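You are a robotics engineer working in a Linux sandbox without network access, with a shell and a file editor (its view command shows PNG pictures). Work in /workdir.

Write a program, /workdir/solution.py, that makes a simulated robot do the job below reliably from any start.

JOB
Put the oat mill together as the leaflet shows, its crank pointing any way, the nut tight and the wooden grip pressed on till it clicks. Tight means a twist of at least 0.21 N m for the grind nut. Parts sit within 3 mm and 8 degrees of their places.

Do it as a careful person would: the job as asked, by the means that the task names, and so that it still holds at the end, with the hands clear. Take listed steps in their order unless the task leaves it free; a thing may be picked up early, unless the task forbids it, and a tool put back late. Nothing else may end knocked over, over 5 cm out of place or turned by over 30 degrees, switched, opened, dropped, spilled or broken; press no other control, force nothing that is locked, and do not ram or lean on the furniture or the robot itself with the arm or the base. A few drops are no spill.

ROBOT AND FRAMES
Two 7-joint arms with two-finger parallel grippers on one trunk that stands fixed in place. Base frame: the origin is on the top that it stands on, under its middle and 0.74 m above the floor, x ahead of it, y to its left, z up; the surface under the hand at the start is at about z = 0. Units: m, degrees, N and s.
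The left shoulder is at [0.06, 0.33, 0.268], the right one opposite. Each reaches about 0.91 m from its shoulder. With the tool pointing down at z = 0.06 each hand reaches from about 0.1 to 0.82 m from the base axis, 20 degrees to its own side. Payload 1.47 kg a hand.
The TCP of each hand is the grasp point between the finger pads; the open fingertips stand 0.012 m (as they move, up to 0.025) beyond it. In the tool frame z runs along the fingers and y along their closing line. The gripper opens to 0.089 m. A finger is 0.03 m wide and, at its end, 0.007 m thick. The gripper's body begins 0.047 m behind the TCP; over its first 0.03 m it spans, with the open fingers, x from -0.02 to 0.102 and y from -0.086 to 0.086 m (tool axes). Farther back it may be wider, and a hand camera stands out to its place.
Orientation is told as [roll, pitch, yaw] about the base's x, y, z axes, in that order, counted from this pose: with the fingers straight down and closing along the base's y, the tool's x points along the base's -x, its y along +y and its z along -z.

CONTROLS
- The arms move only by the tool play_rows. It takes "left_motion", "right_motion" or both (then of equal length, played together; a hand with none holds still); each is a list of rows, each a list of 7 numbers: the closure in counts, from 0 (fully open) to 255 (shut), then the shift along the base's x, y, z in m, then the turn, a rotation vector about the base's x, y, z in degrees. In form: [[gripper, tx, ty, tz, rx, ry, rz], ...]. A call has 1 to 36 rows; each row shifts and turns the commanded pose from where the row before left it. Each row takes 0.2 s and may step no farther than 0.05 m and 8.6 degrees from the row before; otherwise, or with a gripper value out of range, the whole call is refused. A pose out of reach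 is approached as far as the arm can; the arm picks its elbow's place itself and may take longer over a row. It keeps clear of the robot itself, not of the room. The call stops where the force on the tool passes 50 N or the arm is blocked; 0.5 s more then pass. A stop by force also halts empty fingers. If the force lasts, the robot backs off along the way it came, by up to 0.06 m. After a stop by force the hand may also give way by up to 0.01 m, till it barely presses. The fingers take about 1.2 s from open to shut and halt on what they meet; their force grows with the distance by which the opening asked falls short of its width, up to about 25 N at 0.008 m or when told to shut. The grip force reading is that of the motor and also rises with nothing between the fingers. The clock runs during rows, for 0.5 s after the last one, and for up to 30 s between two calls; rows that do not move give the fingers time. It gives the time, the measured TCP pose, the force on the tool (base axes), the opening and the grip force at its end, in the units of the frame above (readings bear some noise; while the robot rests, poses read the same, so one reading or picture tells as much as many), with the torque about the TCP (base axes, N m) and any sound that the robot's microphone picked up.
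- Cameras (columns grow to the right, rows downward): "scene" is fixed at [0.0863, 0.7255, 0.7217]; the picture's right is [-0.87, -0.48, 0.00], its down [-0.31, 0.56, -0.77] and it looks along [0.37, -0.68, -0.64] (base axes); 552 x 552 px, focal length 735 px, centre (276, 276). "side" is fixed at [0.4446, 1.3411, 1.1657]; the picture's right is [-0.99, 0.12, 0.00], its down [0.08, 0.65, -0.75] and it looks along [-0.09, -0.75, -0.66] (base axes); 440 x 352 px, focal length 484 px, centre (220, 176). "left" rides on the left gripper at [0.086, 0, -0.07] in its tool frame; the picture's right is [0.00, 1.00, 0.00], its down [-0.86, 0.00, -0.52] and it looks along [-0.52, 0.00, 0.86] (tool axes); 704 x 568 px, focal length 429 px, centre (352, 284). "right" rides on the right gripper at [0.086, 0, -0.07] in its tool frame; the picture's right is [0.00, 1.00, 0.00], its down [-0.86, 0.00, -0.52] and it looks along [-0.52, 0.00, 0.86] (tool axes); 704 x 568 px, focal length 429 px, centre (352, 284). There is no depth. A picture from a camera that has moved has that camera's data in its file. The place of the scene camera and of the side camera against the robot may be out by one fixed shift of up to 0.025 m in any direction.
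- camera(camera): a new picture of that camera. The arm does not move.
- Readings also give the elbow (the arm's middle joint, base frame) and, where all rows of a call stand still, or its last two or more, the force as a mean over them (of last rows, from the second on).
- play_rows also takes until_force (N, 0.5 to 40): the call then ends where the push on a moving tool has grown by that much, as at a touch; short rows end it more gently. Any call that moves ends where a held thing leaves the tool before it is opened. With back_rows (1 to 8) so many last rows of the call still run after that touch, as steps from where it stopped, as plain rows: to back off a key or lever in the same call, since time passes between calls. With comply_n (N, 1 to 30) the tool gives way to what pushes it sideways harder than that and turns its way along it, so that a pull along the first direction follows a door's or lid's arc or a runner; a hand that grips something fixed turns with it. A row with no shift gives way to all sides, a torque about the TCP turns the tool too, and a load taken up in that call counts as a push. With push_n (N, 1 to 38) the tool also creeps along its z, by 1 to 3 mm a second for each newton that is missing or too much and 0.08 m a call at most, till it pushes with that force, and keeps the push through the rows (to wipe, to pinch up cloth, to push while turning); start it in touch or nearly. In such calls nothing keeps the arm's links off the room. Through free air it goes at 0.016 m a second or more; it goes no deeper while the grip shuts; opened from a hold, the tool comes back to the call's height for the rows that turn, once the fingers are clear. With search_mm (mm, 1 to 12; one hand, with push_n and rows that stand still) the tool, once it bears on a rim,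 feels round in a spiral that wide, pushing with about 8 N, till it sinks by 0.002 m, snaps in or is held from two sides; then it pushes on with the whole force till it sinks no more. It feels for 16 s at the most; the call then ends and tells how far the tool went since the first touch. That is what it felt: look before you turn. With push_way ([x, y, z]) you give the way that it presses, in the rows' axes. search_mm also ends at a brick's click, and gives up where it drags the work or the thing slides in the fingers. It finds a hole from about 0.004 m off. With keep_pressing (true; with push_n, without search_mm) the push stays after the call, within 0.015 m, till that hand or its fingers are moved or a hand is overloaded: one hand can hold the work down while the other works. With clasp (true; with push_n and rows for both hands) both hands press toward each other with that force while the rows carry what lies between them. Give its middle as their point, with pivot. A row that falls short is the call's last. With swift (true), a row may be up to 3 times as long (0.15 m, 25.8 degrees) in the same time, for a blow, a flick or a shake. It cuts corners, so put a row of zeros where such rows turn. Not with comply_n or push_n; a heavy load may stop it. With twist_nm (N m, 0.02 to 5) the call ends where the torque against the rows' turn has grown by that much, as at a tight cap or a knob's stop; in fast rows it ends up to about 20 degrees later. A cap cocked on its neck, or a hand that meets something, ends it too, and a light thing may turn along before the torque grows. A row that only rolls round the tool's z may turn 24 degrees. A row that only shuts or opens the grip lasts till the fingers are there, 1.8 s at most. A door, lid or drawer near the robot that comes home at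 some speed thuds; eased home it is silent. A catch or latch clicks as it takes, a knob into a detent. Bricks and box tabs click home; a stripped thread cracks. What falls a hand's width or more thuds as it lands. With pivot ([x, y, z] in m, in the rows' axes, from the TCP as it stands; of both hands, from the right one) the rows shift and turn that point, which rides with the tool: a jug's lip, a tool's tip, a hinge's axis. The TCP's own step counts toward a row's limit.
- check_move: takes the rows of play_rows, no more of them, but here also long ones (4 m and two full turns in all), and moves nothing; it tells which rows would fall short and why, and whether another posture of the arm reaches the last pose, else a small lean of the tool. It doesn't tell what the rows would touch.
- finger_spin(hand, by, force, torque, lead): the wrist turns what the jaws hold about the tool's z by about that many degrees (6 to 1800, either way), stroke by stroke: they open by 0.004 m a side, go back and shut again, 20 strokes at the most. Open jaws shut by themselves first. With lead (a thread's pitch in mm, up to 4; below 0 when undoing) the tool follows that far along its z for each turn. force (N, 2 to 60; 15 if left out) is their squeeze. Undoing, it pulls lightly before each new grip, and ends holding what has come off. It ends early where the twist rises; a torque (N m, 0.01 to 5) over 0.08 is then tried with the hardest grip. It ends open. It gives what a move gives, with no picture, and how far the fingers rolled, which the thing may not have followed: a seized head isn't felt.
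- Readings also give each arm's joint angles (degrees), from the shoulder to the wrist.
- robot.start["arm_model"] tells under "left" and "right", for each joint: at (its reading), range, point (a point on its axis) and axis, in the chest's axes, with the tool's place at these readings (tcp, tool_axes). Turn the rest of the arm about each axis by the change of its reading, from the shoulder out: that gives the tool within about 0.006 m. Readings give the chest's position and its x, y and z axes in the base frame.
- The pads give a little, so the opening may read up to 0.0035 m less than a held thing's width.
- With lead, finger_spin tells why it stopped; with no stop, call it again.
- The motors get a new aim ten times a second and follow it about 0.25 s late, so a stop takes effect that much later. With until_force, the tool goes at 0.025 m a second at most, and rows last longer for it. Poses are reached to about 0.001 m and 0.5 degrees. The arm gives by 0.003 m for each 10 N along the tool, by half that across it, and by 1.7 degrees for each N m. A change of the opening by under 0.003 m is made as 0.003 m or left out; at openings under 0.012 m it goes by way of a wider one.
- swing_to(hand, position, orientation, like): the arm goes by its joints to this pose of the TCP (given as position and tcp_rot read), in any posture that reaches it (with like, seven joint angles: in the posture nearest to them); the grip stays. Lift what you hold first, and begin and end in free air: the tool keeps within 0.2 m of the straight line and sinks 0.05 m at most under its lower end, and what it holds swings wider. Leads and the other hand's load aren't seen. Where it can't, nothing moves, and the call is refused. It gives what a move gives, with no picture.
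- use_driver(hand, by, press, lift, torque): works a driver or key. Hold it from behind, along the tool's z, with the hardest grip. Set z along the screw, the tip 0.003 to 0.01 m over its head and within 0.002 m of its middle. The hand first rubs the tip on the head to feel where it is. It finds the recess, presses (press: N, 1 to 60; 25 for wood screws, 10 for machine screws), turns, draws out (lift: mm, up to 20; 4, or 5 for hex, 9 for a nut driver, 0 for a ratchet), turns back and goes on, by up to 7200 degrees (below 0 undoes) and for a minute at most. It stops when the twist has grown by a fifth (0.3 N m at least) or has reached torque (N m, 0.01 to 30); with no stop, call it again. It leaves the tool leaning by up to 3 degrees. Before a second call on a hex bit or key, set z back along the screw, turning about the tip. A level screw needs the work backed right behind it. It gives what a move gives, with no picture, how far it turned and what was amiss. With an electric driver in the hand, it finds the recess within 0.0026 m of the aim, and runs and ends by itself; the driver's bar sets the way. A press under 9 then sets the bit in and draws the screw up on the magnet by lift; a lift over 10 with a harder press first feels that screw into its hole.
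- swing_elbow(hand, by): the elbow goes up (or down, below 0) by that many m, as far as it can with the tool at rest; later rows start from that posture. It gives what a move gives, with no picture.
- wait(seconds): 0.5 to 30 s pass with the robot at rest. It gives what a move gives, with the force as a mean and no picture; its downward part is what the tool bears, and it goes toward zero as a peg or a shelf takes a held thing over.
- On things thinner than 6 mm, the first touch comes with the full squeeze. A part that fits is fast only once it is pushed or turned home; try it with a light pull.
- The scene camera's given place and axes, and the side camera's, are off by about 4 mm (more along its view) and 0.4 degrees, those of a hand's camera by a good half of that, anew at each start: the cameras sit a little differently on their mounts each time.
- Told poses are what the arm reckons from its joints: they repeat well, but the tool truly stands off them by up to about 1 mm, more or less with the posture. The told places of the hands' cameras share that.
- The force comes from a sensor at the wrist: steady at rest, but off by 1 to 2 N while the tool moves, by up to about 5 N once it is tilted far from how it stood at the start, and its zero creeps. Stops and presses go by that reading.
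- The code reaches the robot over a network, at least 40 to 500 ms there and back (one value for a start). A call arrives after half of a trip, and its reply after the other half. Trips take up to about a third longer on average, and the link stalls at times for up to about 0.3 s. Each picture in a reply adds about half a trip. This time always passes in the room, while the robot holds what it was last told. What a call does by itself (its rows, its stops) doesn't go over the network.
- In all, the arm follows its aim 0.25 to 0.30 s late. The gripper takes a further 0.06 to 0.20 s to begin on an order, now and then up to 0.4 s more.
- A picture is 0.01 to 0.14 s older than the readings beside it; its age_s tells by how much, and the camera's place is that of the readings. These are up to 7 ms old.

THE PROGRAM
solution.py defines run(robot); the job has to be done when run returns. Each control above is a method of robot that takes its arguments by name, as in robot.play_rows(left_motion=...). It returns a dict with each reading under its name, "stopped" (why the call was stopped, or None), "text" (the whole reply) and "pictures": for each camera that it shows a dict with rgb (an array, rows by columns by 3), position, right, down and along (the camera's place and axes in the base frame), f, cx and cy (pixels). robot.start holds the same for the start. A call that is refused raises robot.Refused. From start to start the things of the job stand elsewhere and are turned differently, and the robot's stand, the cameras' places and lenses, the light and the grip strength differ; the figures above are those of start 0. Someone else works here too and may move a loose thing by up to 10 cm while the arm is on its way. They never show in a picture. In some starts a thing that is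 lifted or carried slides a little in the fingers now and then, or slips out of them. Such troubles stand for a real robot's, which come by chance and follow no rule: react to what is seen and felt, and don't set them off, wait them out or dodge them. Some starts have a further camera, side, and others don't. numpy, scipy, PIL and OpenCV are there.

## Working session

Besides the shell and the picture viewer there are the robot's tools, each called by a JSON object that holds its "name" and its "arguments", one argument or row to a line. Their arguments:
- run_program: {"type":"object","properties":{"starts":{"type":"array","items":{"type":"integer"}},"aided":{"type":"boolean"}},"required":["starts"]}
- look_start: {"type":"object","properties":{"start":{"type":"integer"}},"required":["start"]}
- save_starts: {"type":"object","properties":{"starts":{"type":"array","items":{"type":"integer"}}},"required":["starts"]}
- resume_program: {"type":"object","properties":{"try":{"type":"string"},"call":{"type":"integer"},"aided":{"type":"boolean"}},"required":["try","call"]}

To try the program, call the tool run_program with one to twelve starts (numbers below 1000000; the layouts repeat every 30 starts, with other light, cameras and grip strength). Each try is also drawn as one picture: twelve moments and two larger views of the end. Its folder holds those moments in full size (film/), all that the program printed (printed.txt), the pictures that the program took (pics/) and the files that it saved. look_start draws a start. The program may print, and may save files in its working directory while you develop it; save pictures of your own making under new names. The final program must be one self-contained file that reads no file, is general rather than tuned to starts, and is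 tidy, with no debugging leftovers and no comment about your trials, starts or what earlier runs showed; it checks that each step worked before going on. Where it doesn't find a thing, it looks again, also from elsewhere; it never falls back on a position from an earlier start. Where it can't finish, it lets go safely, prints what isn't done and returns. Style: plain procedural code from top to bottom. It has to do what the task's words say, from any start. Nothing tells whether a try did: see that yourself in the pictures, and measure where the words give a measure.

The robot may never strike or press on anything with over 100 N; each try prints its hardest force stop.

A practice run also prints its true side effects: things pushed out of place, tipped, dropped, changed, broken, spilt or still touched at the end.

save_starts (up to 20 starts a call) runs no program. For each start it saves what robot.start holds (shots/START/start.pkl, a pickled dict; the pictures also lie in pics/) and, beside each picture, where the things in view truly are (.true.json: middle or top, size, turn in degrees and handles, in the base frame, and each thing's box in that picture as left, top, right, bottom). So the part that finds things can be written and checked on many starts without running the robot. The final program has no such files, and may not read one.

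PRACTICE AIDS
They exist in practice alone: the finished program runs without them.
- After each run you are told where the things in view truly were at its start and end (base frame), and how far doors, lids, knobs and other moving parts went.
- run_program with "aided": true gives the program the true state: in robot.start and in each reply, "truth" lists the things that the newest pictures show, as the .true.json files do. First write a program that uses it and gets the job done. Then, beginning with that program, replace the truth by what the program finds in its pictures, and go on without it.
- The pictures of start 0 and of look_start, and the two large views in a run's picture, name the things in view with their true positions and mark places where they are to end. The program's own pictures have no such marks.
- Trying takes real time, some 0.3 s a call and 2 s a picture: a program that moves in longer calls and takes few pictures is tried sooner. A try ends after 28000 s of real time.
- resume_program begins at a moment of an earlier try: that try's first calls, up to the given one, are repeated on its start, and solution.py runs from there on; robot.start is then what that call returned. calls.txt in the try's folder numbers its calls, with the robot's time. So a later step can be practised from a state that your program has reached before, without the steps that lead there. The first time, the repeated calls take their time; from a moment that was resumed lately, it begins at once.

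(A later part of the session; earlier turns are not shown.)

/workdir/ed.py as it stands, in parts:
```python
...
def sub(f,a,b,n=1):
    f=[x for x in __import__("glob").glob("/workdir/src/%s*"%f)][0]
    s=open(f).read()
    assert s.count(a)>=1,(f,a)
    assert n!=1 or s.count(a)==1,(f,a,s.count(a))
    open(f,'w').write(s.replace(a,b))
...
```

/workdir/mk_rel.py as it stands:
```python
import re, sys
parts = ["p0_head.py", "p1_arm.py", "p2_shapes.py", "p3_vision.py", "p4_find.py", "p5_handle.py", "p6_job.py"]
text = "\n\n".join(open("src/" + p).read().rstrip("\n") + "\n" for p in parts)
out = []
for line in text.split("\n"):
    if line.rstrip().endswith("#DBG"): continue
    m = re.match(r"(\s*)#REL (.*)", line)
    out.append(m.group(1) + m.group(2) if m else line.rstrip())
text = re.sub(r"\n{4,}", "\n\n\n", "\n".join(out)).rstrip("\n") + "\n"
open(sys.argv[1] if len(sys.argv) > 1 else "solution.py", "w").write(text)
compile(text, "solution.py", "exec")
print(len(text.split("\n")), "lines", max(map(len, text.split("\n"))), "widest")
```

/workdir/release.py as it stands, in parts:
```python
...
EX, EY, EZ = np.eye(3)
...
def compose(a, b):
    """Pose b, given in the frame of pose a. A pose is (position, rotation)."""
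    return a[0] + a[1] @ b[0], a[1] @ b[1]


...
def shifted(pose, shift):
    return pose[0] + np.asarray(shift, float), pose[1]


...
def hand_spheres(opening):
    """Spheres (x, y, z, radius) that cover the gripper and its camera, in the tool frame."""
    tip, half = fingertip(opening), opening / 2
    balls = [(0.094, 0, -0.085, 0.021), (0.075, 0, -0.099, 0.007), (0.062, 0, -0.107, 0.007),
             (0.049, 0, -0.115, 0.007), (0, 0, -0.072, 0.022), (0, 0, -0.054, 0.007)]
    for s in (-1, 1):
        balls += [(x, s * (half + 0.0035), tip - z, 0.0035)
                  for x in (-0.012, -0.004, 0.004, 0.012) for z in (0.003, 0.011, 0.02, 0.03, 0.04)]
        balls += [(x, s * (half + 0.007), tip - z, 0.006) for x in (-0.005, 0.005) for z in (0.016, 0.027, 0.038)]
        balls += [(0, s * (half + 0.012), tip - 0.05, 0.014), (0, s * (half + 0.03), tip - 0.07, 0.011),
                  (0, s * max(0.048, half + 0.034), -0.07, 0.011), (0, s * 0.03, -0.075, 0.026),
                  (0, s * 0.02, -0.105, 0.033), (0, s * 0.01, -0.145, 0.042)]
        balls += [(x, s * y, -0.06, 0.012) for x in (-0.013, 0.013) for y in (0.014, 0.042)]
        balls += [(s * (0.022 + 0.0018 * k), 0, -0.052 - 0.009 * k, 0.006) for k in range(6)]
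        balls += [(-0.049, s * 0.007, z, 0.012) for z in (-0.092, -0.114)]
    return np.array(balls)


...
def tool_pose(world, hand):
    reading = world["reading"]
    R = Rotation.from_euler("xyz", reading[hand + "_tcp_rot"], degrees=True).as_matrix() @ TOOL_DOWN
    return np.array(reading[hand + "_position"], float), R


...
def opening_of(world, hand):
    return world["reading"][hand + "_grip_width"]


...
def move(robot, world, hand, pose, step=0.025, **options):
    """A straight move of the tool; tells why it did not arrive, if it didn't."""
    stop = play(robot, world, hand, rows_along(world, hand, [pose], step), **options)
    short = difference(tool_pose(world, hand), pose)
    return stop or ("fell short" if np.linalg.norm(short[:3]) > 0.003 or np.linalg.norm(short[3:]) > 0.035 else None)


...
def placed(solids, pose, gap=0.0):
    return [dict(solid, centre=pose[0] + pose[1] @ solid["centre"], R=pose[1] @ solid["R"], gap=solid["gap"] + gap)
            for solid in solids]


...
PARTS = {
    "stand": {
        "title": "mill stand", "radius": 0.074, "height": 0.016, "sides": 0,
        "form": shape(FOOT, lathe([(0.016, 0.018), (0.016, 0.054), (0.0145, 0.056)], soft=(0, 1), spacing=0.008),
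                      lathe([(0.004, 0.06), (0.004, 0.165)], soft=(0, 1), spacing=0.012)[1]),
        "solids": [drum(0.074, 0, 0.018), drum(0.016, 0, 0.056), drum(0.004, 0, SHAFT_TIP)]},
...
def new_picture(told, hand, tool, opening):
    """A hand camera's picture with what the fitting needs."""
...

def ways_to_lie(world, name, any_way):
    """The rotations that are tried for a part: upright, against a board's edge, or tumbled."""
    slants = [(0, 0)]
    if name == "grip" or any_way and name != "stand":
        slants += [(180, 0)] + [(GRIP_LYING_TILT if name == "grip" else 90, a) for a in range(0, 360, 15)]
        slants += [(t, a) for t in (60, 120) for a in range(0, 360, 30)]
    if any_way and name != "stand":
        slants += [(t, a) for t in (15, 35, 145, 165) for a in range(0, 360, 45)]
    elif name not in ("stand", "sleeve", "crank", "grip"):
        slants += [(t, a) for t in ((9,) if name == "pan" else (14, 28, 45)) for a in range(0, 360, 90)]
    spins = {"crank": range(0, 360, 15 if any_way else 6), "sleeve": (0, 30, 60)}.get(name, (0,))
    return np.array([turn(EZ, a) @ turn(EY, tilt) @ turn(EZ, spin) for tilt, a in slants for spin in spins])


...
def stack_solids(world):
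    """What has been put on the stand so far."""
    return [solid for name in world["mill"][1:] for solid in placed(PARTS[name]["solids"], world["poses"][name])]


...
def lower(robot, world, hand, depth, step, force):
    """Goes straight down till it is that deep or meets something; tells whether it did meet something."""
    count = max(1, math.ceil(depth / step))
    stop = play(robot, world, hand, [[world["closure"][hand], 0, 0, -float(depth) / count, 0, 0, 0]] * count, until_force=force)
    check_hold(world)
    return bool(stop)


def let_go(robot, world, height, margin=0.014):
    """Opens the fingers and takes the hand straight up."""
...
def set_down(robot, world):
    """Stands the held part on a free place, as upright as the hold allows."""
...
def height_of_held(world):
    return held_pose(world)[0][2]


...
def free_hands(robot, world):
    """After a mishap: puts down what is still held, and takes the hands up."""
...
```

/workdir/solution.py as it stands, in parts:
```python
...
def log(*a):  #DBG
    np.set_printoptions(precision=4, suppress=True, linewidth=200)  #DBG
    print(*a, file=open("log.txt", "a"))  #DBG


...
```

```bash
cd /workdir && sed -n 1850,2140p release.py
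```

```text
NUT_TWIST = 0.28
NUT_LEAD = 0.00125


def target_of(name):
    """The part whose top a part goes over, and the height at which they meet."""
    if name in ("runner", "hopper", "crank"):
        return "sleeve", 0.141
    return {"pan": ("stand", 0.056), "grip": ("crank", 0.153)}.get(name, ("stand", SHAFT_TIP))


def aim_for(world, name, pictures):
    """The point, and for a square the turn, at which the held part has to enter."""
    target, _ = target_of(name)
    body = {"form": PARTS[target]["form"], "pose": world["poses"][target], "pictures": pictures,
            "firm": stiffness((0.002, 0.002, 0.0005), (0.02, 0.02, 3))}
    if target == "sleeve":
        body["form"] = SLEEVE_TOP
        body["pose"] = best_spin(world, "sleeve", pictures, body["pose"])
    elif target == "crank":
        swung = np.arange(-180, 180, 2)
        rotations = np.array([turn(EZ, angle) @ body["pose"][1] for angle in swung])
        support = merit(world, "crank", pictures, np.tile(body["pose"][0], (len(swung), 1)), rotations, 0.0015)
        body["pose"] = body["pose"][0], rotations[np.argmax(support - np.minimum(np.abs(swung) * 0.004, 0.12))]
    elif name != "pan":
        body["form"] = SHAFT
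    fit(world, [body], [0.002, 0.0015, 0.001, 0.0007])
    support = edge_support(world, pictures, body["form"], body["pose"][0][None], body["pose"][1][None], 0.0004)[0][0]
    world["poses"][target] = body["pose"][0] * (1, 1, 0) + EZ * world["poses"][target][0][2], body["pose"][1]
    point = compose(body["pose"], (CRANK_PIN, np.eye(3)))[0] if target == "crank" else body["pose"][0]
    return point * (1, 1, 0), heading(body["pose"][1][:, 0])


def fitting_route(world, name, yaw):
    """The tool's poses for two looks at the mill, over it and at the seat."""
    seat = seat_of(world, name, yaw)
    high = tool_for(world, shifted(seat, EZ * (SHAFT_TIP + 0.014 - seat[0][2])))
    back, side = unit(high[1][:, 0] * (-1, -1, 0)) * (PARTS[name]["radius"] + 0.028), high[1][:, 1] * 0.033
    down, lean = tool_for(world, seat), present_hold(world)[0][1]
    looking = high[0], turn(high[1][:, 1], (12 - lean) * (lean < -7)) @ high[1]
    return [shifted(looking, back + side), shifted(looking, back - side), high, shifted(down, (high[0] - down[0]) / 2), down]


def go_to_mill(robot, world, name):
    """Carries the held part over the mill and measures both; gives the part's pose at the height of the table."""
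    hand = world["held"]["hand"]
    for _ in range(4):
        square = target_of(name)[0] == "sleeve"
        yaws = heading(world["poses"]["sleeve"][1][:, 0]) + np.arange(0, 360, 90) if square else np.arange(0, 360, 15)
        routes, solids = [fitting_route(world, name, yaw) for yaw in yaws], solids_of(world, name)
        room = np.min([room_for([route[k] for route in routes], hand_spheres(width_of(name) + 0.006), solids)
                       for k in range(5)], 0)
        fine = np.flatnonzero(room > 0.0005)
        index = go(robot, world, hand, [routes[k] for k in fine], np.maximum(0.004 - room[fine], 0) * 300,
                   loaded_hand(world), solids) if len(fine) else None
        if index is None:
            raise Trouble("the %s can't be put on with this hold" % PARTS[name]["title"])
        route, yaw = routes[fine[index]], yaws[fine[index]]
        check_hold(world)
        if not can_follow(robot, world, hand, *route[1:]):
            continue
        pictures = [take_picture(robot, world, hand)]
        move(robot, world, hand, route[1], 0.02)
        check_hold(world)
        pictures.append(take_picture(robot, world, hand))
        before, seat = world["held"]["pose"], seat_of(world, name)[0]
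        look_in_hand(world, pictures)
        slid = difference(world["held"]["pose"], before)
        for picture in pictures:
            picture["hidden by"] = placed(PARTS[name]["solids"], compose(picture["tool"], world["held"]["pose"]), 0.002) + stack_solids(world)
        moved = look_at_mill(world, pictures)
        if moved is None:
            raise Trouble("the mill is not where it was")
        if moved < 0.012 and np.linalg.norm(slid * (1, 1, 1, 0.06, 0.06, 0.06)) < 0.006:
            point, facing = aim_for(world, name, pictures)
            if square:
                yaw = facing + 90 * round(wrap(heading(held_pose(world)[1][:, 0]) - facing) / 90)
            if np.linalg.norm((point - seat)[:2]) < 0.015:
                return point, turn(EZ, yaw)
    raise Trouble("the %s can't be lined up" % PARTS[name]["title"])


def feel_in(robot, world, hand):
    """Lets the tool feel for the hole."""
    play(robot, world, hand, [[world["closure"][hand], 0, 0, 0, 0, 0, 0]] * 2, push_n=8, search_mm=3.5, push_way=[0, 0, -1])
    check_hold(world)


def height_of_held(world):
    return held_pose(world)[0][2]


def enter(robot, world, name, aim):
    """Brings the held part's hole onto what goes into it; tells whether it has gone in."""
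    hand, entry = world["held"]["hand"], target_of(name)[1]
    move(robot, world, hand, tool_for(world, shifted(aim, EZ * (SHAFT_TIP + 0.012))), 0.02)
    if entry < SHAFT_TIP and name != "grip":
        move(robot, world, hand, tool_for(world, shifted(aim, EZ * (SHAFT_TIP + 0.005))))
        if lower(robot, world, hand, height_of_held(world) - entry - 0.006, 0.004, 5):
            return False
    move(robot, world, hand, tool_for(world, shifted(aim, EZ * (entry + 0.003))), 0.012)
    for depth, force in ((0.011, 3.5), (0.008, 6)):
        if not lower(robot, world, hand, depth, 0.001, force) or height_of_held(world) < entry - 0.0055:
            return True
    feel_in(robot, world, hand)
    return height_of_held(world) < entry - 0.004


def slide_home(robot, world, name):
    """Lowers a part that has gone in till it rests; tells whether that is at its seat."""
    hand, seat = world["held"]["hand"], PARTS[name]["seat"]
    for attempt in range(4):
        if attempt == 2:
            feel_in(robot, world, hand)
        if height_of_held(world) > seat + 0.006:
            lower(robot, world, hand, height_of_held(world) - seat - 0.004, 0.003, 7)
        if height_of_held(world) < seat + 0.008:
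            lower(robot, world, hand, max(height_of_held(world) - seat + 0.003, 0.002), 0.001, 3.5)
        if height_of_held(world) < seat + (0.005 if attempt else 0.0022):
            return True
    return False


def tighten(robot, world, hand):
    """Turns the nut, which is on the shaft and between the fingers, till it is tight."""
    start, nut = world["aim"][hand], world["poses"]["nut"]
    for _ in range(6):
        take_reply(world, robot.finger_spin(hand=hand, by=720, force=15, torque=NUT_TWIST, lead=NUT_LEAD * 1000))
        world["aim"][hand], world["closure"][hand] = tool_pose(world, hand), closure_for(opening_of(world, hand))
        position, R = world["aim"][hand]
        world["poses"]["nut"] = shifted(nut, EZ * (position[2] - start[0][2]))
        stop, above = world["reading"]["stopped"] or "", world["poses"]["nut"][0][2] - PARTS["nut"]["seat"]
        if stop or above < -0.008:
            break
        move(robot, world, hand, (position, upright_to(-R[:, 2]).T @ R))
    rise(robot, world, hand, 0.05)
    look_at(world, "nut", [take_picture(robot, world, hand)])
    if "torque asked for" not in stop or not is_seated(world, "nut"):
        raise Trouble("the grind nut is not tight")
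    world["fast"].add("nut")


def has_clicked(world):
    return any(sound in world["heard"] for sound in ("snap", "click"))


def press_home(robot, world):
    """Presses the grip, which sits on its pin, with shut fingertips till it clicks."""
    top = world["poses"]["grip"][0] + EZ * (PARTS["grip"]["height"] + fingertip(0))
    routes = [[(top + EZ * up, tool_rotation(yaw)) for up in (0.035, 0)] for yaw in range(0, 360, 15)]
    for hand in sorted(HANDS, key=lambda hand: hand in world["parked"]):
        park(robot, world, other_hand(hand))
        if go(robot, world, hand, routes, np.zeros(len(routes)), OPEN_HAND, solids_of(world)) is not None:
            break
    else:
        raise Trouble("the wooden grip is out of reach")
    if look_at(world, "grip", [take_picture(robot, world, hand)]) < FAINT or not has_gone_in(world, "grip"):
        world["last seen"]["grip"] = world["poses"].pop("grip")[0]
        raise Trouble("the wooden grip is not on its pin")
    set_fingers(robot, world, hand, 0)
    top = world["poses"]["grip"][0] + EZ * (PARTS["grip"]["height"] + fingertip(0))
    move(robot, world, hand, (top + EZ * 0.007, world["aim"][hand][1]), 0.01)
    rest = force_on(world, hand)
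    if lower(robot, world, hand, 0.014, 0.001, 3):
        for _ in range(16):
            push = force_on(world, hand) - rest
            if has_clicked(world) or push[2] > 42:
                world["fast"].add("grip")
                break
            move(robot, world, hand, shifted(world["aim"][hand], push * (0.0004, 0.0004, 0) - 0.003 * EZ), 0.0012)
    rise(robot, world, hand, 0.08)
    set_fingers(robot, world, hand, FULL_OPENING)
    score, world["poses"]["grip"] = search_shaft(world, "grip", [take_picture(robot, world, hand)])
    if score < 0.3 or not is_seated(world, "grip"):
        world["fast"].discard("grip")
    if "grip" not in world["fast"]:
        raise Trouble("the wooden grip has not clicked")


def put_on(robot, world, name):
    hand = world["held"]["hand"]
    for _ in range(3):
        aim = go_to_mill(robot, world, name)
        world["heard"] = ""
        if enter(robot, world, name, aim):
            if name == "nut":
                lower(robot, world, hand, 0.006, 0.001, 3)
                world["poses"]["nut"], world["held"] = held_pose(world), None
                return tighten(robot, world, hand)
            if slide_home(robot, world, name) or name == "grip":
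                let_go(robot, world, SHAFT_TIP + 0.025 - PARTS[name]["seat"])
                if look_at(world, name, [take_picture(robot, world, hand)]) < FAINT:
                    find_again(robot, world, name)
                return
        world["held"]["sure"] = False
        rise(robot, world, hand, SHAFT_TIP + 0.015 - height_of_held(world))
    raise Trouble("the %s does not go on" % PARTS[name]["title"])


def is_seated(world, name):
    position, R = world["poses"][name]
    return on_shaft(world, name) and abs(position[2] - PARTS[name]["seat"]) < 0.003 and R[2, 2] > 0.99


def has_gone_in(world, name):
    """Whether a part needs no more carrying."""
    if name in ("nut", "grip"):
        return on_shaft(world, name) and world["poses"][name][0][2] < target_of(name)[1] - 0.003
    return is_seated(world, name)


def free_hands(robot, world):
    """After a mishap: puts down what is still held, and takes the hands up."""
    held = world["held"]
    if held and is_holding(world):
        try:
            rise(robot, world, held["hand"], max(SHAFT_TIP + 0.015 - height_of_held(world), 0))
            set_down(robot, world)
        except Trouble as trouble:
            print("Mishap:", trouble)
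    if world["held"] and not is_holding(world):
        world["last seen"][held["name"]] = held_pose(world)[0]
        del world["poses"][held["name"]]
        world["held"] = None
        set_fingers(robot, world, held["hand"], gape_for(held["name"]))
    for hand in HANDS:
        height = tool_pose(world, hand)[0][2]
        if world["held"] is None and height < 0.2:
            rise(robot, world, hand, 0.22 - height)


def advance(robot, world, name):
    """Does the next thing that a part needs; tells whether it is finished."""
    if world["held"]:
        put_on(robot, world, name)
    elif name not in world["poses"]:
        find_again(robot, world, name)
    elif not has_gone_in(world, name) or name == "nut" and name not in world["fast"]:
        hand, grasp = reach_round(robot, world, name) or (None, None)
        if hand and name == "nut" and has_gone_in(world, name):
            tighten(robot, world, hand)
        elif hand and has_gone_in(world, name):
            rise(robot, world, hand, SHAFT_TIP + 0.025 - PARTS[name]["seat"])
        elif hand:
            pick_up(robot, world, name, hand)
            if not grasp["direct"]:
                set_down(robot, world)
    elif name == "grip" and name not in world["fast"]:
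        press_home(robot, world)
    else:
        return True
    return False


def fit_part(robot, world, name):
    """Gets one part into its place, taking up the thread again after a mishap."""
    mishaps = []
    for _ in range(48):
        try:
            if advance(robot, world, name):
                world["mill"].append(name)
                world["barred"], world["misses"] = {hand: [] for hand in HANDS}, []
                world["poses"][name] = seat_of(world, name, heading(world["poses"][name][1][:, 0]))
                return
        except (Trouble, robot.Refused) as trouble:
            mishaps.append(str(trouble))
            if mishaps.count(str(trouble)) > (2 if "not found" in str(trouble) else 6):
                raise Trouble(str(trouble))
            print("Mishap:", trouble)
            free_hands(robot, world)
    raise Trouble("the %s is not in its place" % PARTS[name]["title"])


def run(robot):
    world = new_world(robot)
    try:
        look_round(robot, world)
        for name in ORDER:
            fit_part(robot, world, name)
        print("The oat mill is put together.")
    except Trouble as trouble:
        free_hands(robot, world)
        print("Stopped, as %s. Not done: %s." % (
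            trouble, ", ".join(PARTS[name]["title"] for name in ORDER if name not in world["mill"])))
    if world["held"]:
        lower(robot, world, world["held"]["hand"], height_of_held(world), 0.004, 5)
        let_go(robot, world, 0.1)
    for hand in HANDS:
        park(robot, world, hand)
```

```bash
cd /workdir && grep -h "CHECK" tries/*/log.txt tries/*/*/log.txt 2>/dev/null | sort | uniq -c | sort -rn | head -5; ls; cat ed.py; sed -n 20,36p src/p3_vision.py | cut -c1-220; sed -n 278,290p src/p1_arm.py; sed -n 262,320p src/p6_job.py | cut -c1-170
```

```text
__pycache__
arm.py
build.sh
cal20.pkl
cl.py
col.py
dev.py
dims.py
dims2.py
dims3.py
dims4.py
e1.py
e2.py
e3.py
e4.py
e5.py
e6.py
e7.py
e8.py
ed.py
kin.py
lg.sh
lib.py
mk.sh
mk_rel.py
mont.py
o035_sleeve.jpg
off.py
ov_arm.py
pic.py
pics
release.py
res.sh
runs
shots
show_truth.py
show_truth2.py
solution.py
src
src_ctx3
src_run26
src_run29
start0
t_a.py
t_b.py
t_c.py
t_d.py
t_e.py
t_f.py
t_find.py
t_g.py
t_h.py
t_hand.py
t_hold.py
t_i.py
t_j.py
t_k.py
t_l.py
t_m.py
true_mounts.pkl
v
import re
def sub(f,a,b,n=1):
    f=[x for x in __import__("glob").glob("/workdir/src/%s*"%f)][0]
    s=open(f).read()
    assert s.count(a)>=1,(f,a)
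    assert n!=1 or s.count(a)==1,(f,a,s.count(a))
    open(f,'w').write(s.replace(a,b))
def func(f,name,new):
    f=[x for x in __import__("glob").glob("/workdir/src/%s*"%f)][0]
    s=open(f).read()
    m=re.search(r'^def %s\(.*?(?=^\n\n|\Z)'%name,s,re.S|re.M)
    open(f,'w').write(s[:m.start()]+new.lstrip('\n')+s[m.end():])
            local = (np.array(corners) @ tool[1].T + tool[0] - picture["told"][0]) @ picture["told"][1]
            pixels = local[:, :2] / np.maximum(local[:, 2:], 0.01) * picture["f"] + picture["centre"]
            cv2.fillConvexPoly(picture["fingers"], cv2.convexHull(pixels.astype(np.int32)), 1)
    return picture


def take_picture(robot, world, hand):
    reply = robot.camera(camera=hand); told = reply["pictures"][hand]; world["truth"] = {t["name"]: t for t in reply.get("truth") or []}  #DBG
    #REL told = robot.camera(camera=hand)["pictures"][hand]
    picture = new_picture(told, hand, tool_pose(world, hand), opening_of(world, hand))
    world["shots"] = world.get("shots", 0) + 1; picture["id"] = world["shots"]; picture["raw"] = told["rgb"]  #DBG
    pickle.dump(dict(told, rgb=cv2.imencode(".png", told["rgb"])[1], hand=hand, tool=picture["tool"], opening=picture["opening"], world={k: v for k, v in world.items() if k not in ("evidence", "reading", "heard", "survey
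    log("  picture", world["shots"], hand, "t", world["reading"]["t"], "cpu", round(time.process_time()), time.strftime("%H:%M:%S"))  #DBG
    return picture


def truly(world, name, pose):  #DBG


def can_follow(robot, world, hand, *poses):
    """Whether the arm would get through these poses from where it is; if not, its posture is noted."""
    reply = robot.check_move(**{hand + "_motion": rows_along(world, hand, poses, 0.02)[:36]})
    if hand + " hand would fall short" in reply:
        log("    CHECK", reply["text"][:200])  #DBG
        world["barred"][hand].append(joints_of(world, hand))
        return False
    return True


def move(robot, world, hand, pose, step=0.025, **options):
        return True
    return False


def fit_part(robot, world, name):
    """Gets one part into its place, taking up the thread again after a mishap."""
    mishaps = []
    for _ in range(48):
        try:
            if advance(robot, world, name):
                world["mill"].append(name)
                world["barred"], world["misses"] = {hand: [] for hand in HANDS}, []
                world["poses"][name] = seat_of(world, name, heading(world["poses"][name][1][:, 0]))
                return
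        except (Trouble, robot.Refused) as trouble:
            mishaps.append(str(trouble))
            if mishaps.count(str(trouble)) > (2 if "not found" in str(trouble) else 6):
                raise Trouble(str(trouble))
            print("Mishap:", trouble)
            log("MISHAP", trouble)  #DBG
            free_hands(robot, world)
            world["mishaps"] = world.get("mishaps", 0) + 1; dump(world, "mishap%d" % world["mishaps"])  #DBG
    raise Trouble("the %s is not in its place" % PARTS[name]["title"])


def dump(world, tag):  #DBG
    log("DUMP", tag, "t", world["reading"]["t"])  #DBG
    pickle.dump(dict(world, reading={k: v for k, v in world["reading"].items() if k != "pictures"}), open("world_%s.pkl" % tag, "wb"))  #DBG


def run(robot):
    world = new_world(robot) if not RESUME else dict({"misses": []}, **pickle.loads(RESUME), resumed=True)  #DBG
    if RESUME: world.setdefault("off table", [block((0.3, np.mean([b[0][1] for b in world["boards"]]) + 1.02, 0), np.eye(3), (3, 1, 1)), block((-0.55, 0, 0), np.eye(3), (
    if RESUME: world["clutter"] = clutter_of(world["leaflet"])  #DBG
    if RESUME: world["room"] = fixed_solids() + [s for s in world["room"] if not (s["round"] or s["centre"][2] < -0.4 or s["centre"][0] < -0.1)]  #DBG
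    if "experiment" in globals(): return experiment(robot, world)  #DBG
    #REL world = new_world(robot)
    try:
        if not RESUME: look_round(robot, world)  #DBG
        #REL look_round(robot, world)
        for name in ORDER:
            if name in world["mill"]: continue  #DBG
            log("=====", name, "t", world["reading"]["t"])  #DBG
            dump(world, name)  #DBG
            fit_part(robot, world, name)
        print("The oat mill is put together.")
    except Trouble as trouble:
        free_hands(robot, world)
        print("Stopped, as %s. Not done: %s." % (
            trouble, ", ".join(PARTS[name]["title"] for name in ORDER if name not in world["mill"])))
    if world["held"]:
        lower(robot, world, world["held"]["hand"], height_of_held(world), 0.004, 5)
        let_go(robot, world, 0.1)
    for hand in HANDS:
        park(robot, world, hand)


RESUME = None  #DBG
DROPS = None  #DBG
```

```bash
cd /workdir && ls runs | tail -5; ls runs/031* | head; grep -rh "CHECK" runs/*/*/log.txt runs/*/log.txt 2>/dev/null | cut -c1-160 | sort | uniq -c | sort -rn | head -5; cat lg.sh
```

```text
031_start20
031_start23
031_start24
031_start25
031_start29
runs/031_start13:
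calls.txt
film
film.png
log.txt
o007_pan.jpg
o008_pan.jpg
o009_pan_at.jpg
o013_pan.jpg
o014_pan.jpg
#!/bin/bash
# lg.sh RUN : condensed log
d=$(ls -d /workdir/runs/$(printf %03d $1)_*${2:+start$2})
grep -v "^survey\|^flat\|posture\|mounts\|move miss.*None$\|fingers\|DUMP" $d/log.txt | sed 's/the force on the tool changed by as much as was asked; the commanded pose now lies on the row.s line, as far along as the tool got/TOUCH/; s/stopped in row \([0-9]*\) ([a-z]* hand)/r\1/; s/; the commanded pose is now the.*one//; s/  */ /g' | cut -c1-${W:-170}
```

```bash
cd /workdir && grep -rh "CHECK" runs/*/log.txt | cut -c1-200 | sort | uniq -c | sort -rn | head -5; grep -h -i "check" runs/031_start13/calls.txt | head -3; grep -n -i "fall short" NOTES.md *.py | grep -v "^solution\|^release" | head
```

```text
17 53.2 s check_move
20 58.7 s check_move
42 100.1 s check_move
```

```bash
cd /workdir && grep -rl "fall short" runs/*/printed.txt runs/*/raw.txt runs/*/log.txt 2>/dev/null | head; grep -rh "fall short" runs/*/printed.txt runs/*/raw.txt runs/*/log.txt 2>/dev/null | cut -c1-400 | head -5
```

```text
runs/005_start24/printed.txt
runs/027_start8/printed.txt
{'stopped': None, 'text': "left hand would fall short: row 1 (row 1: the arm would meet the robot's body; short by 0.124 m and 0.0 degrees; no clear posture reaches the last pose from here)", 'left hand would fall short': "row 1 (row 1: the arm would meet the robot's body; short by 0.124 m and 0.0 degrees; no clear posture reaches the last pose from here)", 'truth': [{'name': 'mill stand', 'centre
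left 0.04 {'stopped': None, 'text': "left hand would fall short: row 2, 3, 4, 5, 6, 7, 8 (row 2: the arm would meet the robot's body; short by 0.006 m and 0.0 degrees; no clear posture reaches the last pose from here; it does with the tool turned by [11.0, 24.0, -15.0] degrees about the base axes)", 'left hand would fall short': "row 2, 3, 4, 5, 6, 7, 8 (row 2: the arm would meet the robot's body;
left 0.0 {'stopped': None, 'text': "left hand would fall short: row 1, 2, 3, 4, 5, 6, 7, 8 (row 1: the arm would meet the robot's body; short by 0.008 m and 0.0 degrees; no clear posture reaches the last pose from here; it does with the tool turned by [-14.0, 6.0, 0.0] degrees about the base axes)", 'left hand would fall short': "row 1, 2, 3, 4, 5, 6, 7, 8 (row 1: the arm would meet the robot's bo
left -0.03 {'stopped': None, 'text': "left hand would fall short: row 1, 2, 3, 4, 5, 6, 7, 8 (row 1: the arm would meet the robot's body; short by 0.012 m and 0.0 degrees; another posture of the arm reaches the last pose)", 'left hand would fall short': "row 1, 2, 3, 4, 5, 6, 7, 8 (row 1: the arm would meet the robot's body; short by 0.012 m and 0.0 degrees; another posture of the arm reaches the 
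left 0.04 {'stopped': None, 'text': "left hand would fall short: row 2, 3, 4, 5, 6, 7, 8 (row 2: the arm would meet the robot's body; short by 0.006 m and 0.0 degrees; no clear posture reaches the last pose from here; it does with the tool turned by [11.0, 24.0, -15.0] degrees about the base axes)", 'left hand would fall short': "row 2, 3, 4, 5, 6, 7, 8 (row 2: the arm would meet the robot's body;
```

```bash
cd /workdir && python3 - <<'EOF'
from ed import *
sub('p3','''    #REL told = robot.camera(camera=hand)["pictures"][hand]
    picture = new_picture(told, hand, tool_pose(world, hand), opening_of(world, hand))
''','''    #REL told = robot.camera(camera=hand)["pictures"][hand]
    #REL return new_picture(told, hand, tool_pose(world, hand), opening_of(world, hand))
    picture = new_picture(told, hand, tool_pose(world, hand), opening_of(world, hand))  #DBG
''')
sub('p3','''time.strftime("%H:%M:%S"))  #DBG
    return picture
''','''time.strftime("%H:%M:%S"))  #DBG
    return picture  #DBG
''')
sub('p6','''            picture["hidden by"] = placed(PARTS[name]["solids"], compose(picture["tool"], world["held"]["pose"]), 0.002) + stack_solids(world)
''','''            carried = placed(PARTS[name]["solids"], compose(picture["tool"], world["held"]["pose"]), 0.002)
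            picture["hidden by"] = carried + stack_solids(world)
''')
sub('p6','''            set_down(robot, world)
        except Trouble as trouble:''','''            set_down(robot, world)
        except (Trouble, robot.Refused) as trouble:''')
sub('p6','''    except Trouble as trouble:
        free_hands(robot, world)
        print("Stopped''','''    except (Trouble, robot.Refused) as trouble:
        free_hands(robot, world)
        print("Stopped''')
sub('p6','''    if world["held"]:
        lower(robot, world, world["held"]["hand"], height_of_held(world), 0.004, 5)
        let_go(robot, world, 0.1)
''','''    if world["held"]:
        hand = world["held"]["hand"]
        move(robot, world, hand, shifted(world["aim"][hand], -EZ * height_of_held(world)), 0.004, until_force=5)
        let_go(robot, world, 0.1)
''')
sub('p1','''    """Spheres (x, y, z, radius)''','''    """Spheres (x, y, z, radius)''')
EOF
python3 mk_rel.py release.py; awk 'length>125{print FILENAME": "FNR": "length}' release.py | wc -l; awk 'length>120' release.py | wc -l
python3 - <<'EOF'
import ast,re,collections
src=open('/workdir/release.py').read()
t=ast.parse(src)
names=collections.Counter(n.id for n in ast.walk(t) if isinstance(n,ast.Name) and isinstance(n.ctx,ast.Load))
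for n in t.body:
    if isinstance(n,ast.FunctionDef):
        if not names[n.name]: print("unused func",n.name)
        st={x.id for x in ast.walk(n) if isinstance(x,ast.Name) and isinstance(x.ctx,ast.Store)}|{a.arg for a in n.args.args}
        ld={x.id for x in ast.walk(n) if isinstance(x,ast.Name) and isinstance(x.ctx,ast.Load)}
        u=st-ld-{'_'}
        if u: print("unused local",n.name,u)
    elif isinstance(n,ast.Assign):
        for x in ast.walk(n.targets[0]):
            if isinstance(x,ast.Name) and not names[x.id]: print("unused const",x.id)
import builtins
defined={n.name for n in t.body if isinstance(n,(ast.FunctionDef,ast.ClassDef))}|{x.id for x in ast.walk(t) if isinstance(x,ast.Name) and isinstance(x.ctx,ast.Store)}|{a.arg for n in ast.walk(t) if isinstance(n,(ast.FunctionDef,ast.Lambda)) for a in n.args.args+([n.args.vararg] if n.args.vararg else [])+([n.args.kwarg] if n.args.kwarg else [])}|{n.name for n in ast.walk(t) if isinstance(n,(ast.FunctionDef,ast.ExceptHandler))}|set(dir(builtins))|{'np','cv2','math','itertools','Rotation'}
print("undefined",set(names)-defined)
keys=collections.Counter(re.findall(r'world\["([a-z ]+)"\]',src)); print(keys)
EOF
```

```text
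2141 lines 130 widest
8
34
unused local ways_to_lie {'world'}
unused func run
undefined set()
Counter({'poses': 62, 'held': 33, 'aim': 14, 'closure': 9, 'misses': 9, 'reading': 8, 'boards': 8, 'mill': 8, 'model': 7, 'last seen': 6, 'fast': 6, 'cloth': 5, 'score': 5, 'barred': 4, 'parked': 4, 'mount': 4, 'false leads': 4, 'room': 4, 'heard': 3, 'holders': 3, 'grey': 2, 'clutter': 2, 'off table': 2})
```

```bash
cd /workdir && python3 - <<'EOF'
from ed import *
sub('p4','def ways_to_lie(world, name, any_way):','def ways_to_lie(name, any_way):')
sub('p4','ways_to_lie(world, name, any_way)','ways_to_lie(name, any_way)')
EOF
python3 mk_rel.py release.py; awk 'length>120{print FNR": "length": "$0}' release.py
```

```text
2141 lines 130 widest
283: 121:         joints = np.vstack([np.linspace(a, b, 3 + int(np.abs(b - a).max() / spacing)) for a, b in zip(stops, stops[1:])])
507: 125:     return np.vstack([square(half_x, half_y, high, EZ, walls=True), square(half_x, half_y, low, -EZ, walls=True), *uprights])
544: 128:         weights.append((np.abs(cosine) < 0.9) * weight * np.clip(2.5 * np.hypot(dx, dy) / np.sqrt(dx**2 + dy**2 + dz**2), 0, 1))
561: 122: OPEN_FINGERS = shape(*[line((x0, s * (FULL_OPENING / 2 + y0), z0), (x1, s * (FULL_OPENING / 2 + y1), z1), EX, count=count)
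584: 122:         "title": "grey bed stone", "radius": 0.028, "height": 0.018, "sides": 0, "seat": 0.056, "held": (0.028, 0, 0.018),
613: 123:         "form": shape(lathe([(0.012, 0), (0.012, 0.009)], spacing=0.003), both_faces(face_ring, 0.0044, 0.0085, count=12)),
616: 121:         "title": "grind nut", "radius": 0.015, "height": 0.015, "sides": 0, "seat": 0.153, "held": (0.015, 0.004, 0.015),
621: 123:         "title": "wooden grip", "radius": 0.013, "height": 0.032, "sides": 0, "seat": 0.135, "held": (0.013, 0.012, 0.028),
951: 122:     support = edge_support(world, pictures, PARTS[name]["form"], np.tile(pose[0], (len(rotations), 1)), rotations, 0.0006)
1001: 122:             score, pose = best_of((score, pose), fit_loose(world, name, pictures, (slid, pose[1]), free, (reach,), False))
1066: 122:     results = [(score, pose) for score, pose in results if clearance(middle_of(name, pose)[None, None], 0, barred)[0] > 0]
1077: 121:     below = world["poses"]["stand"][0] if name != "grip" else compose(world["poses"]["crank"], (CRANK_PIN, np.eye(3)))[0]
1129: 124:     sheet = np.array([y * EY + up * LEAFLET_SLOPE for y in np.linspace(-0.21, 0.21, 15) for up in np.linspace(0, 0.33, 12)])
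1146: 122:     """Finds the boards, the leaflet and the cloth; gives the boards as fitted bodies, or None if something is missing."""
1157: 121:     leaflet = find_flat(world, "leaflet", LEAFLET, paper, every, grid(middle + 0.16 * EX, 0.05, 0.15, 0.005), (-3, 0, 3))
1160: 122:     sheet = block(LEAFLET_SLOPE * 0.164 + np.cross(EY, LEAFLET_SLOPE) * 0.1, upright_to(LEAFLET_SLOPE), (0.2, 0.43, 0.34))
1167: 126:     world["off table"] = [block((0.3, middle[1] + 1.02, 0), np.eye(3), (3, 1, 1)), block((-0.55, 0, 0), np.eye(3), (1, 3, 1))]
1258: 122:     return {"form": OPEN_FINGERS, "pose": (np.zeros(3), np.eye(3)), "pictures": pictures, "firm": stiffness(0.0002, 0.05)}
1309: 121:             pictures = survey(robot, world, hand, solids_of(world) + [block((0.3, 0, 0), np.eye(3), (2, 2, 0.2))], aside)
1442: 124:     """Tool poses that take the part where it lies, with their costs, and whether each can put it straight into the mill."""
1445: 122:     options = [option for way in poses if len(poses) == 1 or way[1][2, 2] > -0.5 for option in holds_at(world, name, way)]
1512: 122:     alike = [other for other in grasps if are_alike(other["tool"], grasp["tool"]) and other["cost"] < grasp["cost"] + 2.5]
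1515: 121:     return min(alike, key=lambda other: other["cost"] + np.linalg.norm(difference(other["tool"], grasp["tool"])[3:]) * 5)
1544: 124:             if len(free) and go(robot, world, hand, [[tools[k]] for k in free], costs[free], OPEN_HAND, solids) is not None:
1557: 128:         if min(merit_of(world, name, [picture], world["poses"][name]) for picture in pictures + [new]) > max(0.5 * score, 0.25):
1585: 129:             for aside, handicap in (((left + right) / 2, 0), (left, 1.5), (right, 1.5), (left + 0.0035, 4), (right - 0.0035, 4)):
1599: 126:     funnel = np.vstack([ring(r, z, (0, 1), (0, 1), count=16)[:, :3] for r, z in ((0.022, 0.005), (0.04, 0.01), (0.07, 0.04))])
1608: 130:             room[fine] = np.min([room[fine]] + [room_for([shifted(starts[k], way * (length + more)) for k in fine], balls, others)
1613: 127:             cost += np.linalg.norm(np.maximum(np.abs(end[:2] - (0.35, 0)) - (0.1, 0.36), 0)) * 30 + max(0.12 - end[0], 0) * 150
1746: 125:         body = {"form": form, "pose": (positions[k], turns[k] @ R), "pictures": pictures, "firm": stiffness(*spreads, about)}
1806: 128:     stop = play(robot, world, hand, [[world["closure"][hand], 0, 0, -float(depth) / count, 0, 0, 0]] * count, until_force=force)
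1830: 123:         tools = [tool_for(world, pose) for pose in zip(at_rest(world, name, np.tile(spot, (12, 1)), rotations), rotations)]
1890: 125:     return [shifted(looking, back + side), shifted(looking, back - side), high, shifted(down, (high[0] - down[0]) / 2), down]
1935: 124:     play(robot, world, hand, [[world["closure"][hand], 0, 0, 0, 0, 0, 0]] * 2, push_n=8, search_mm=3.5, push_way=[0, 0, -1])
```

```bash
cd /workdir && cp -r src src_run32 && python3 mk_rel.py solution.py && grep -c "DBG\|log(" solution.py
```

```text
2141 lines 130 widest
1
```

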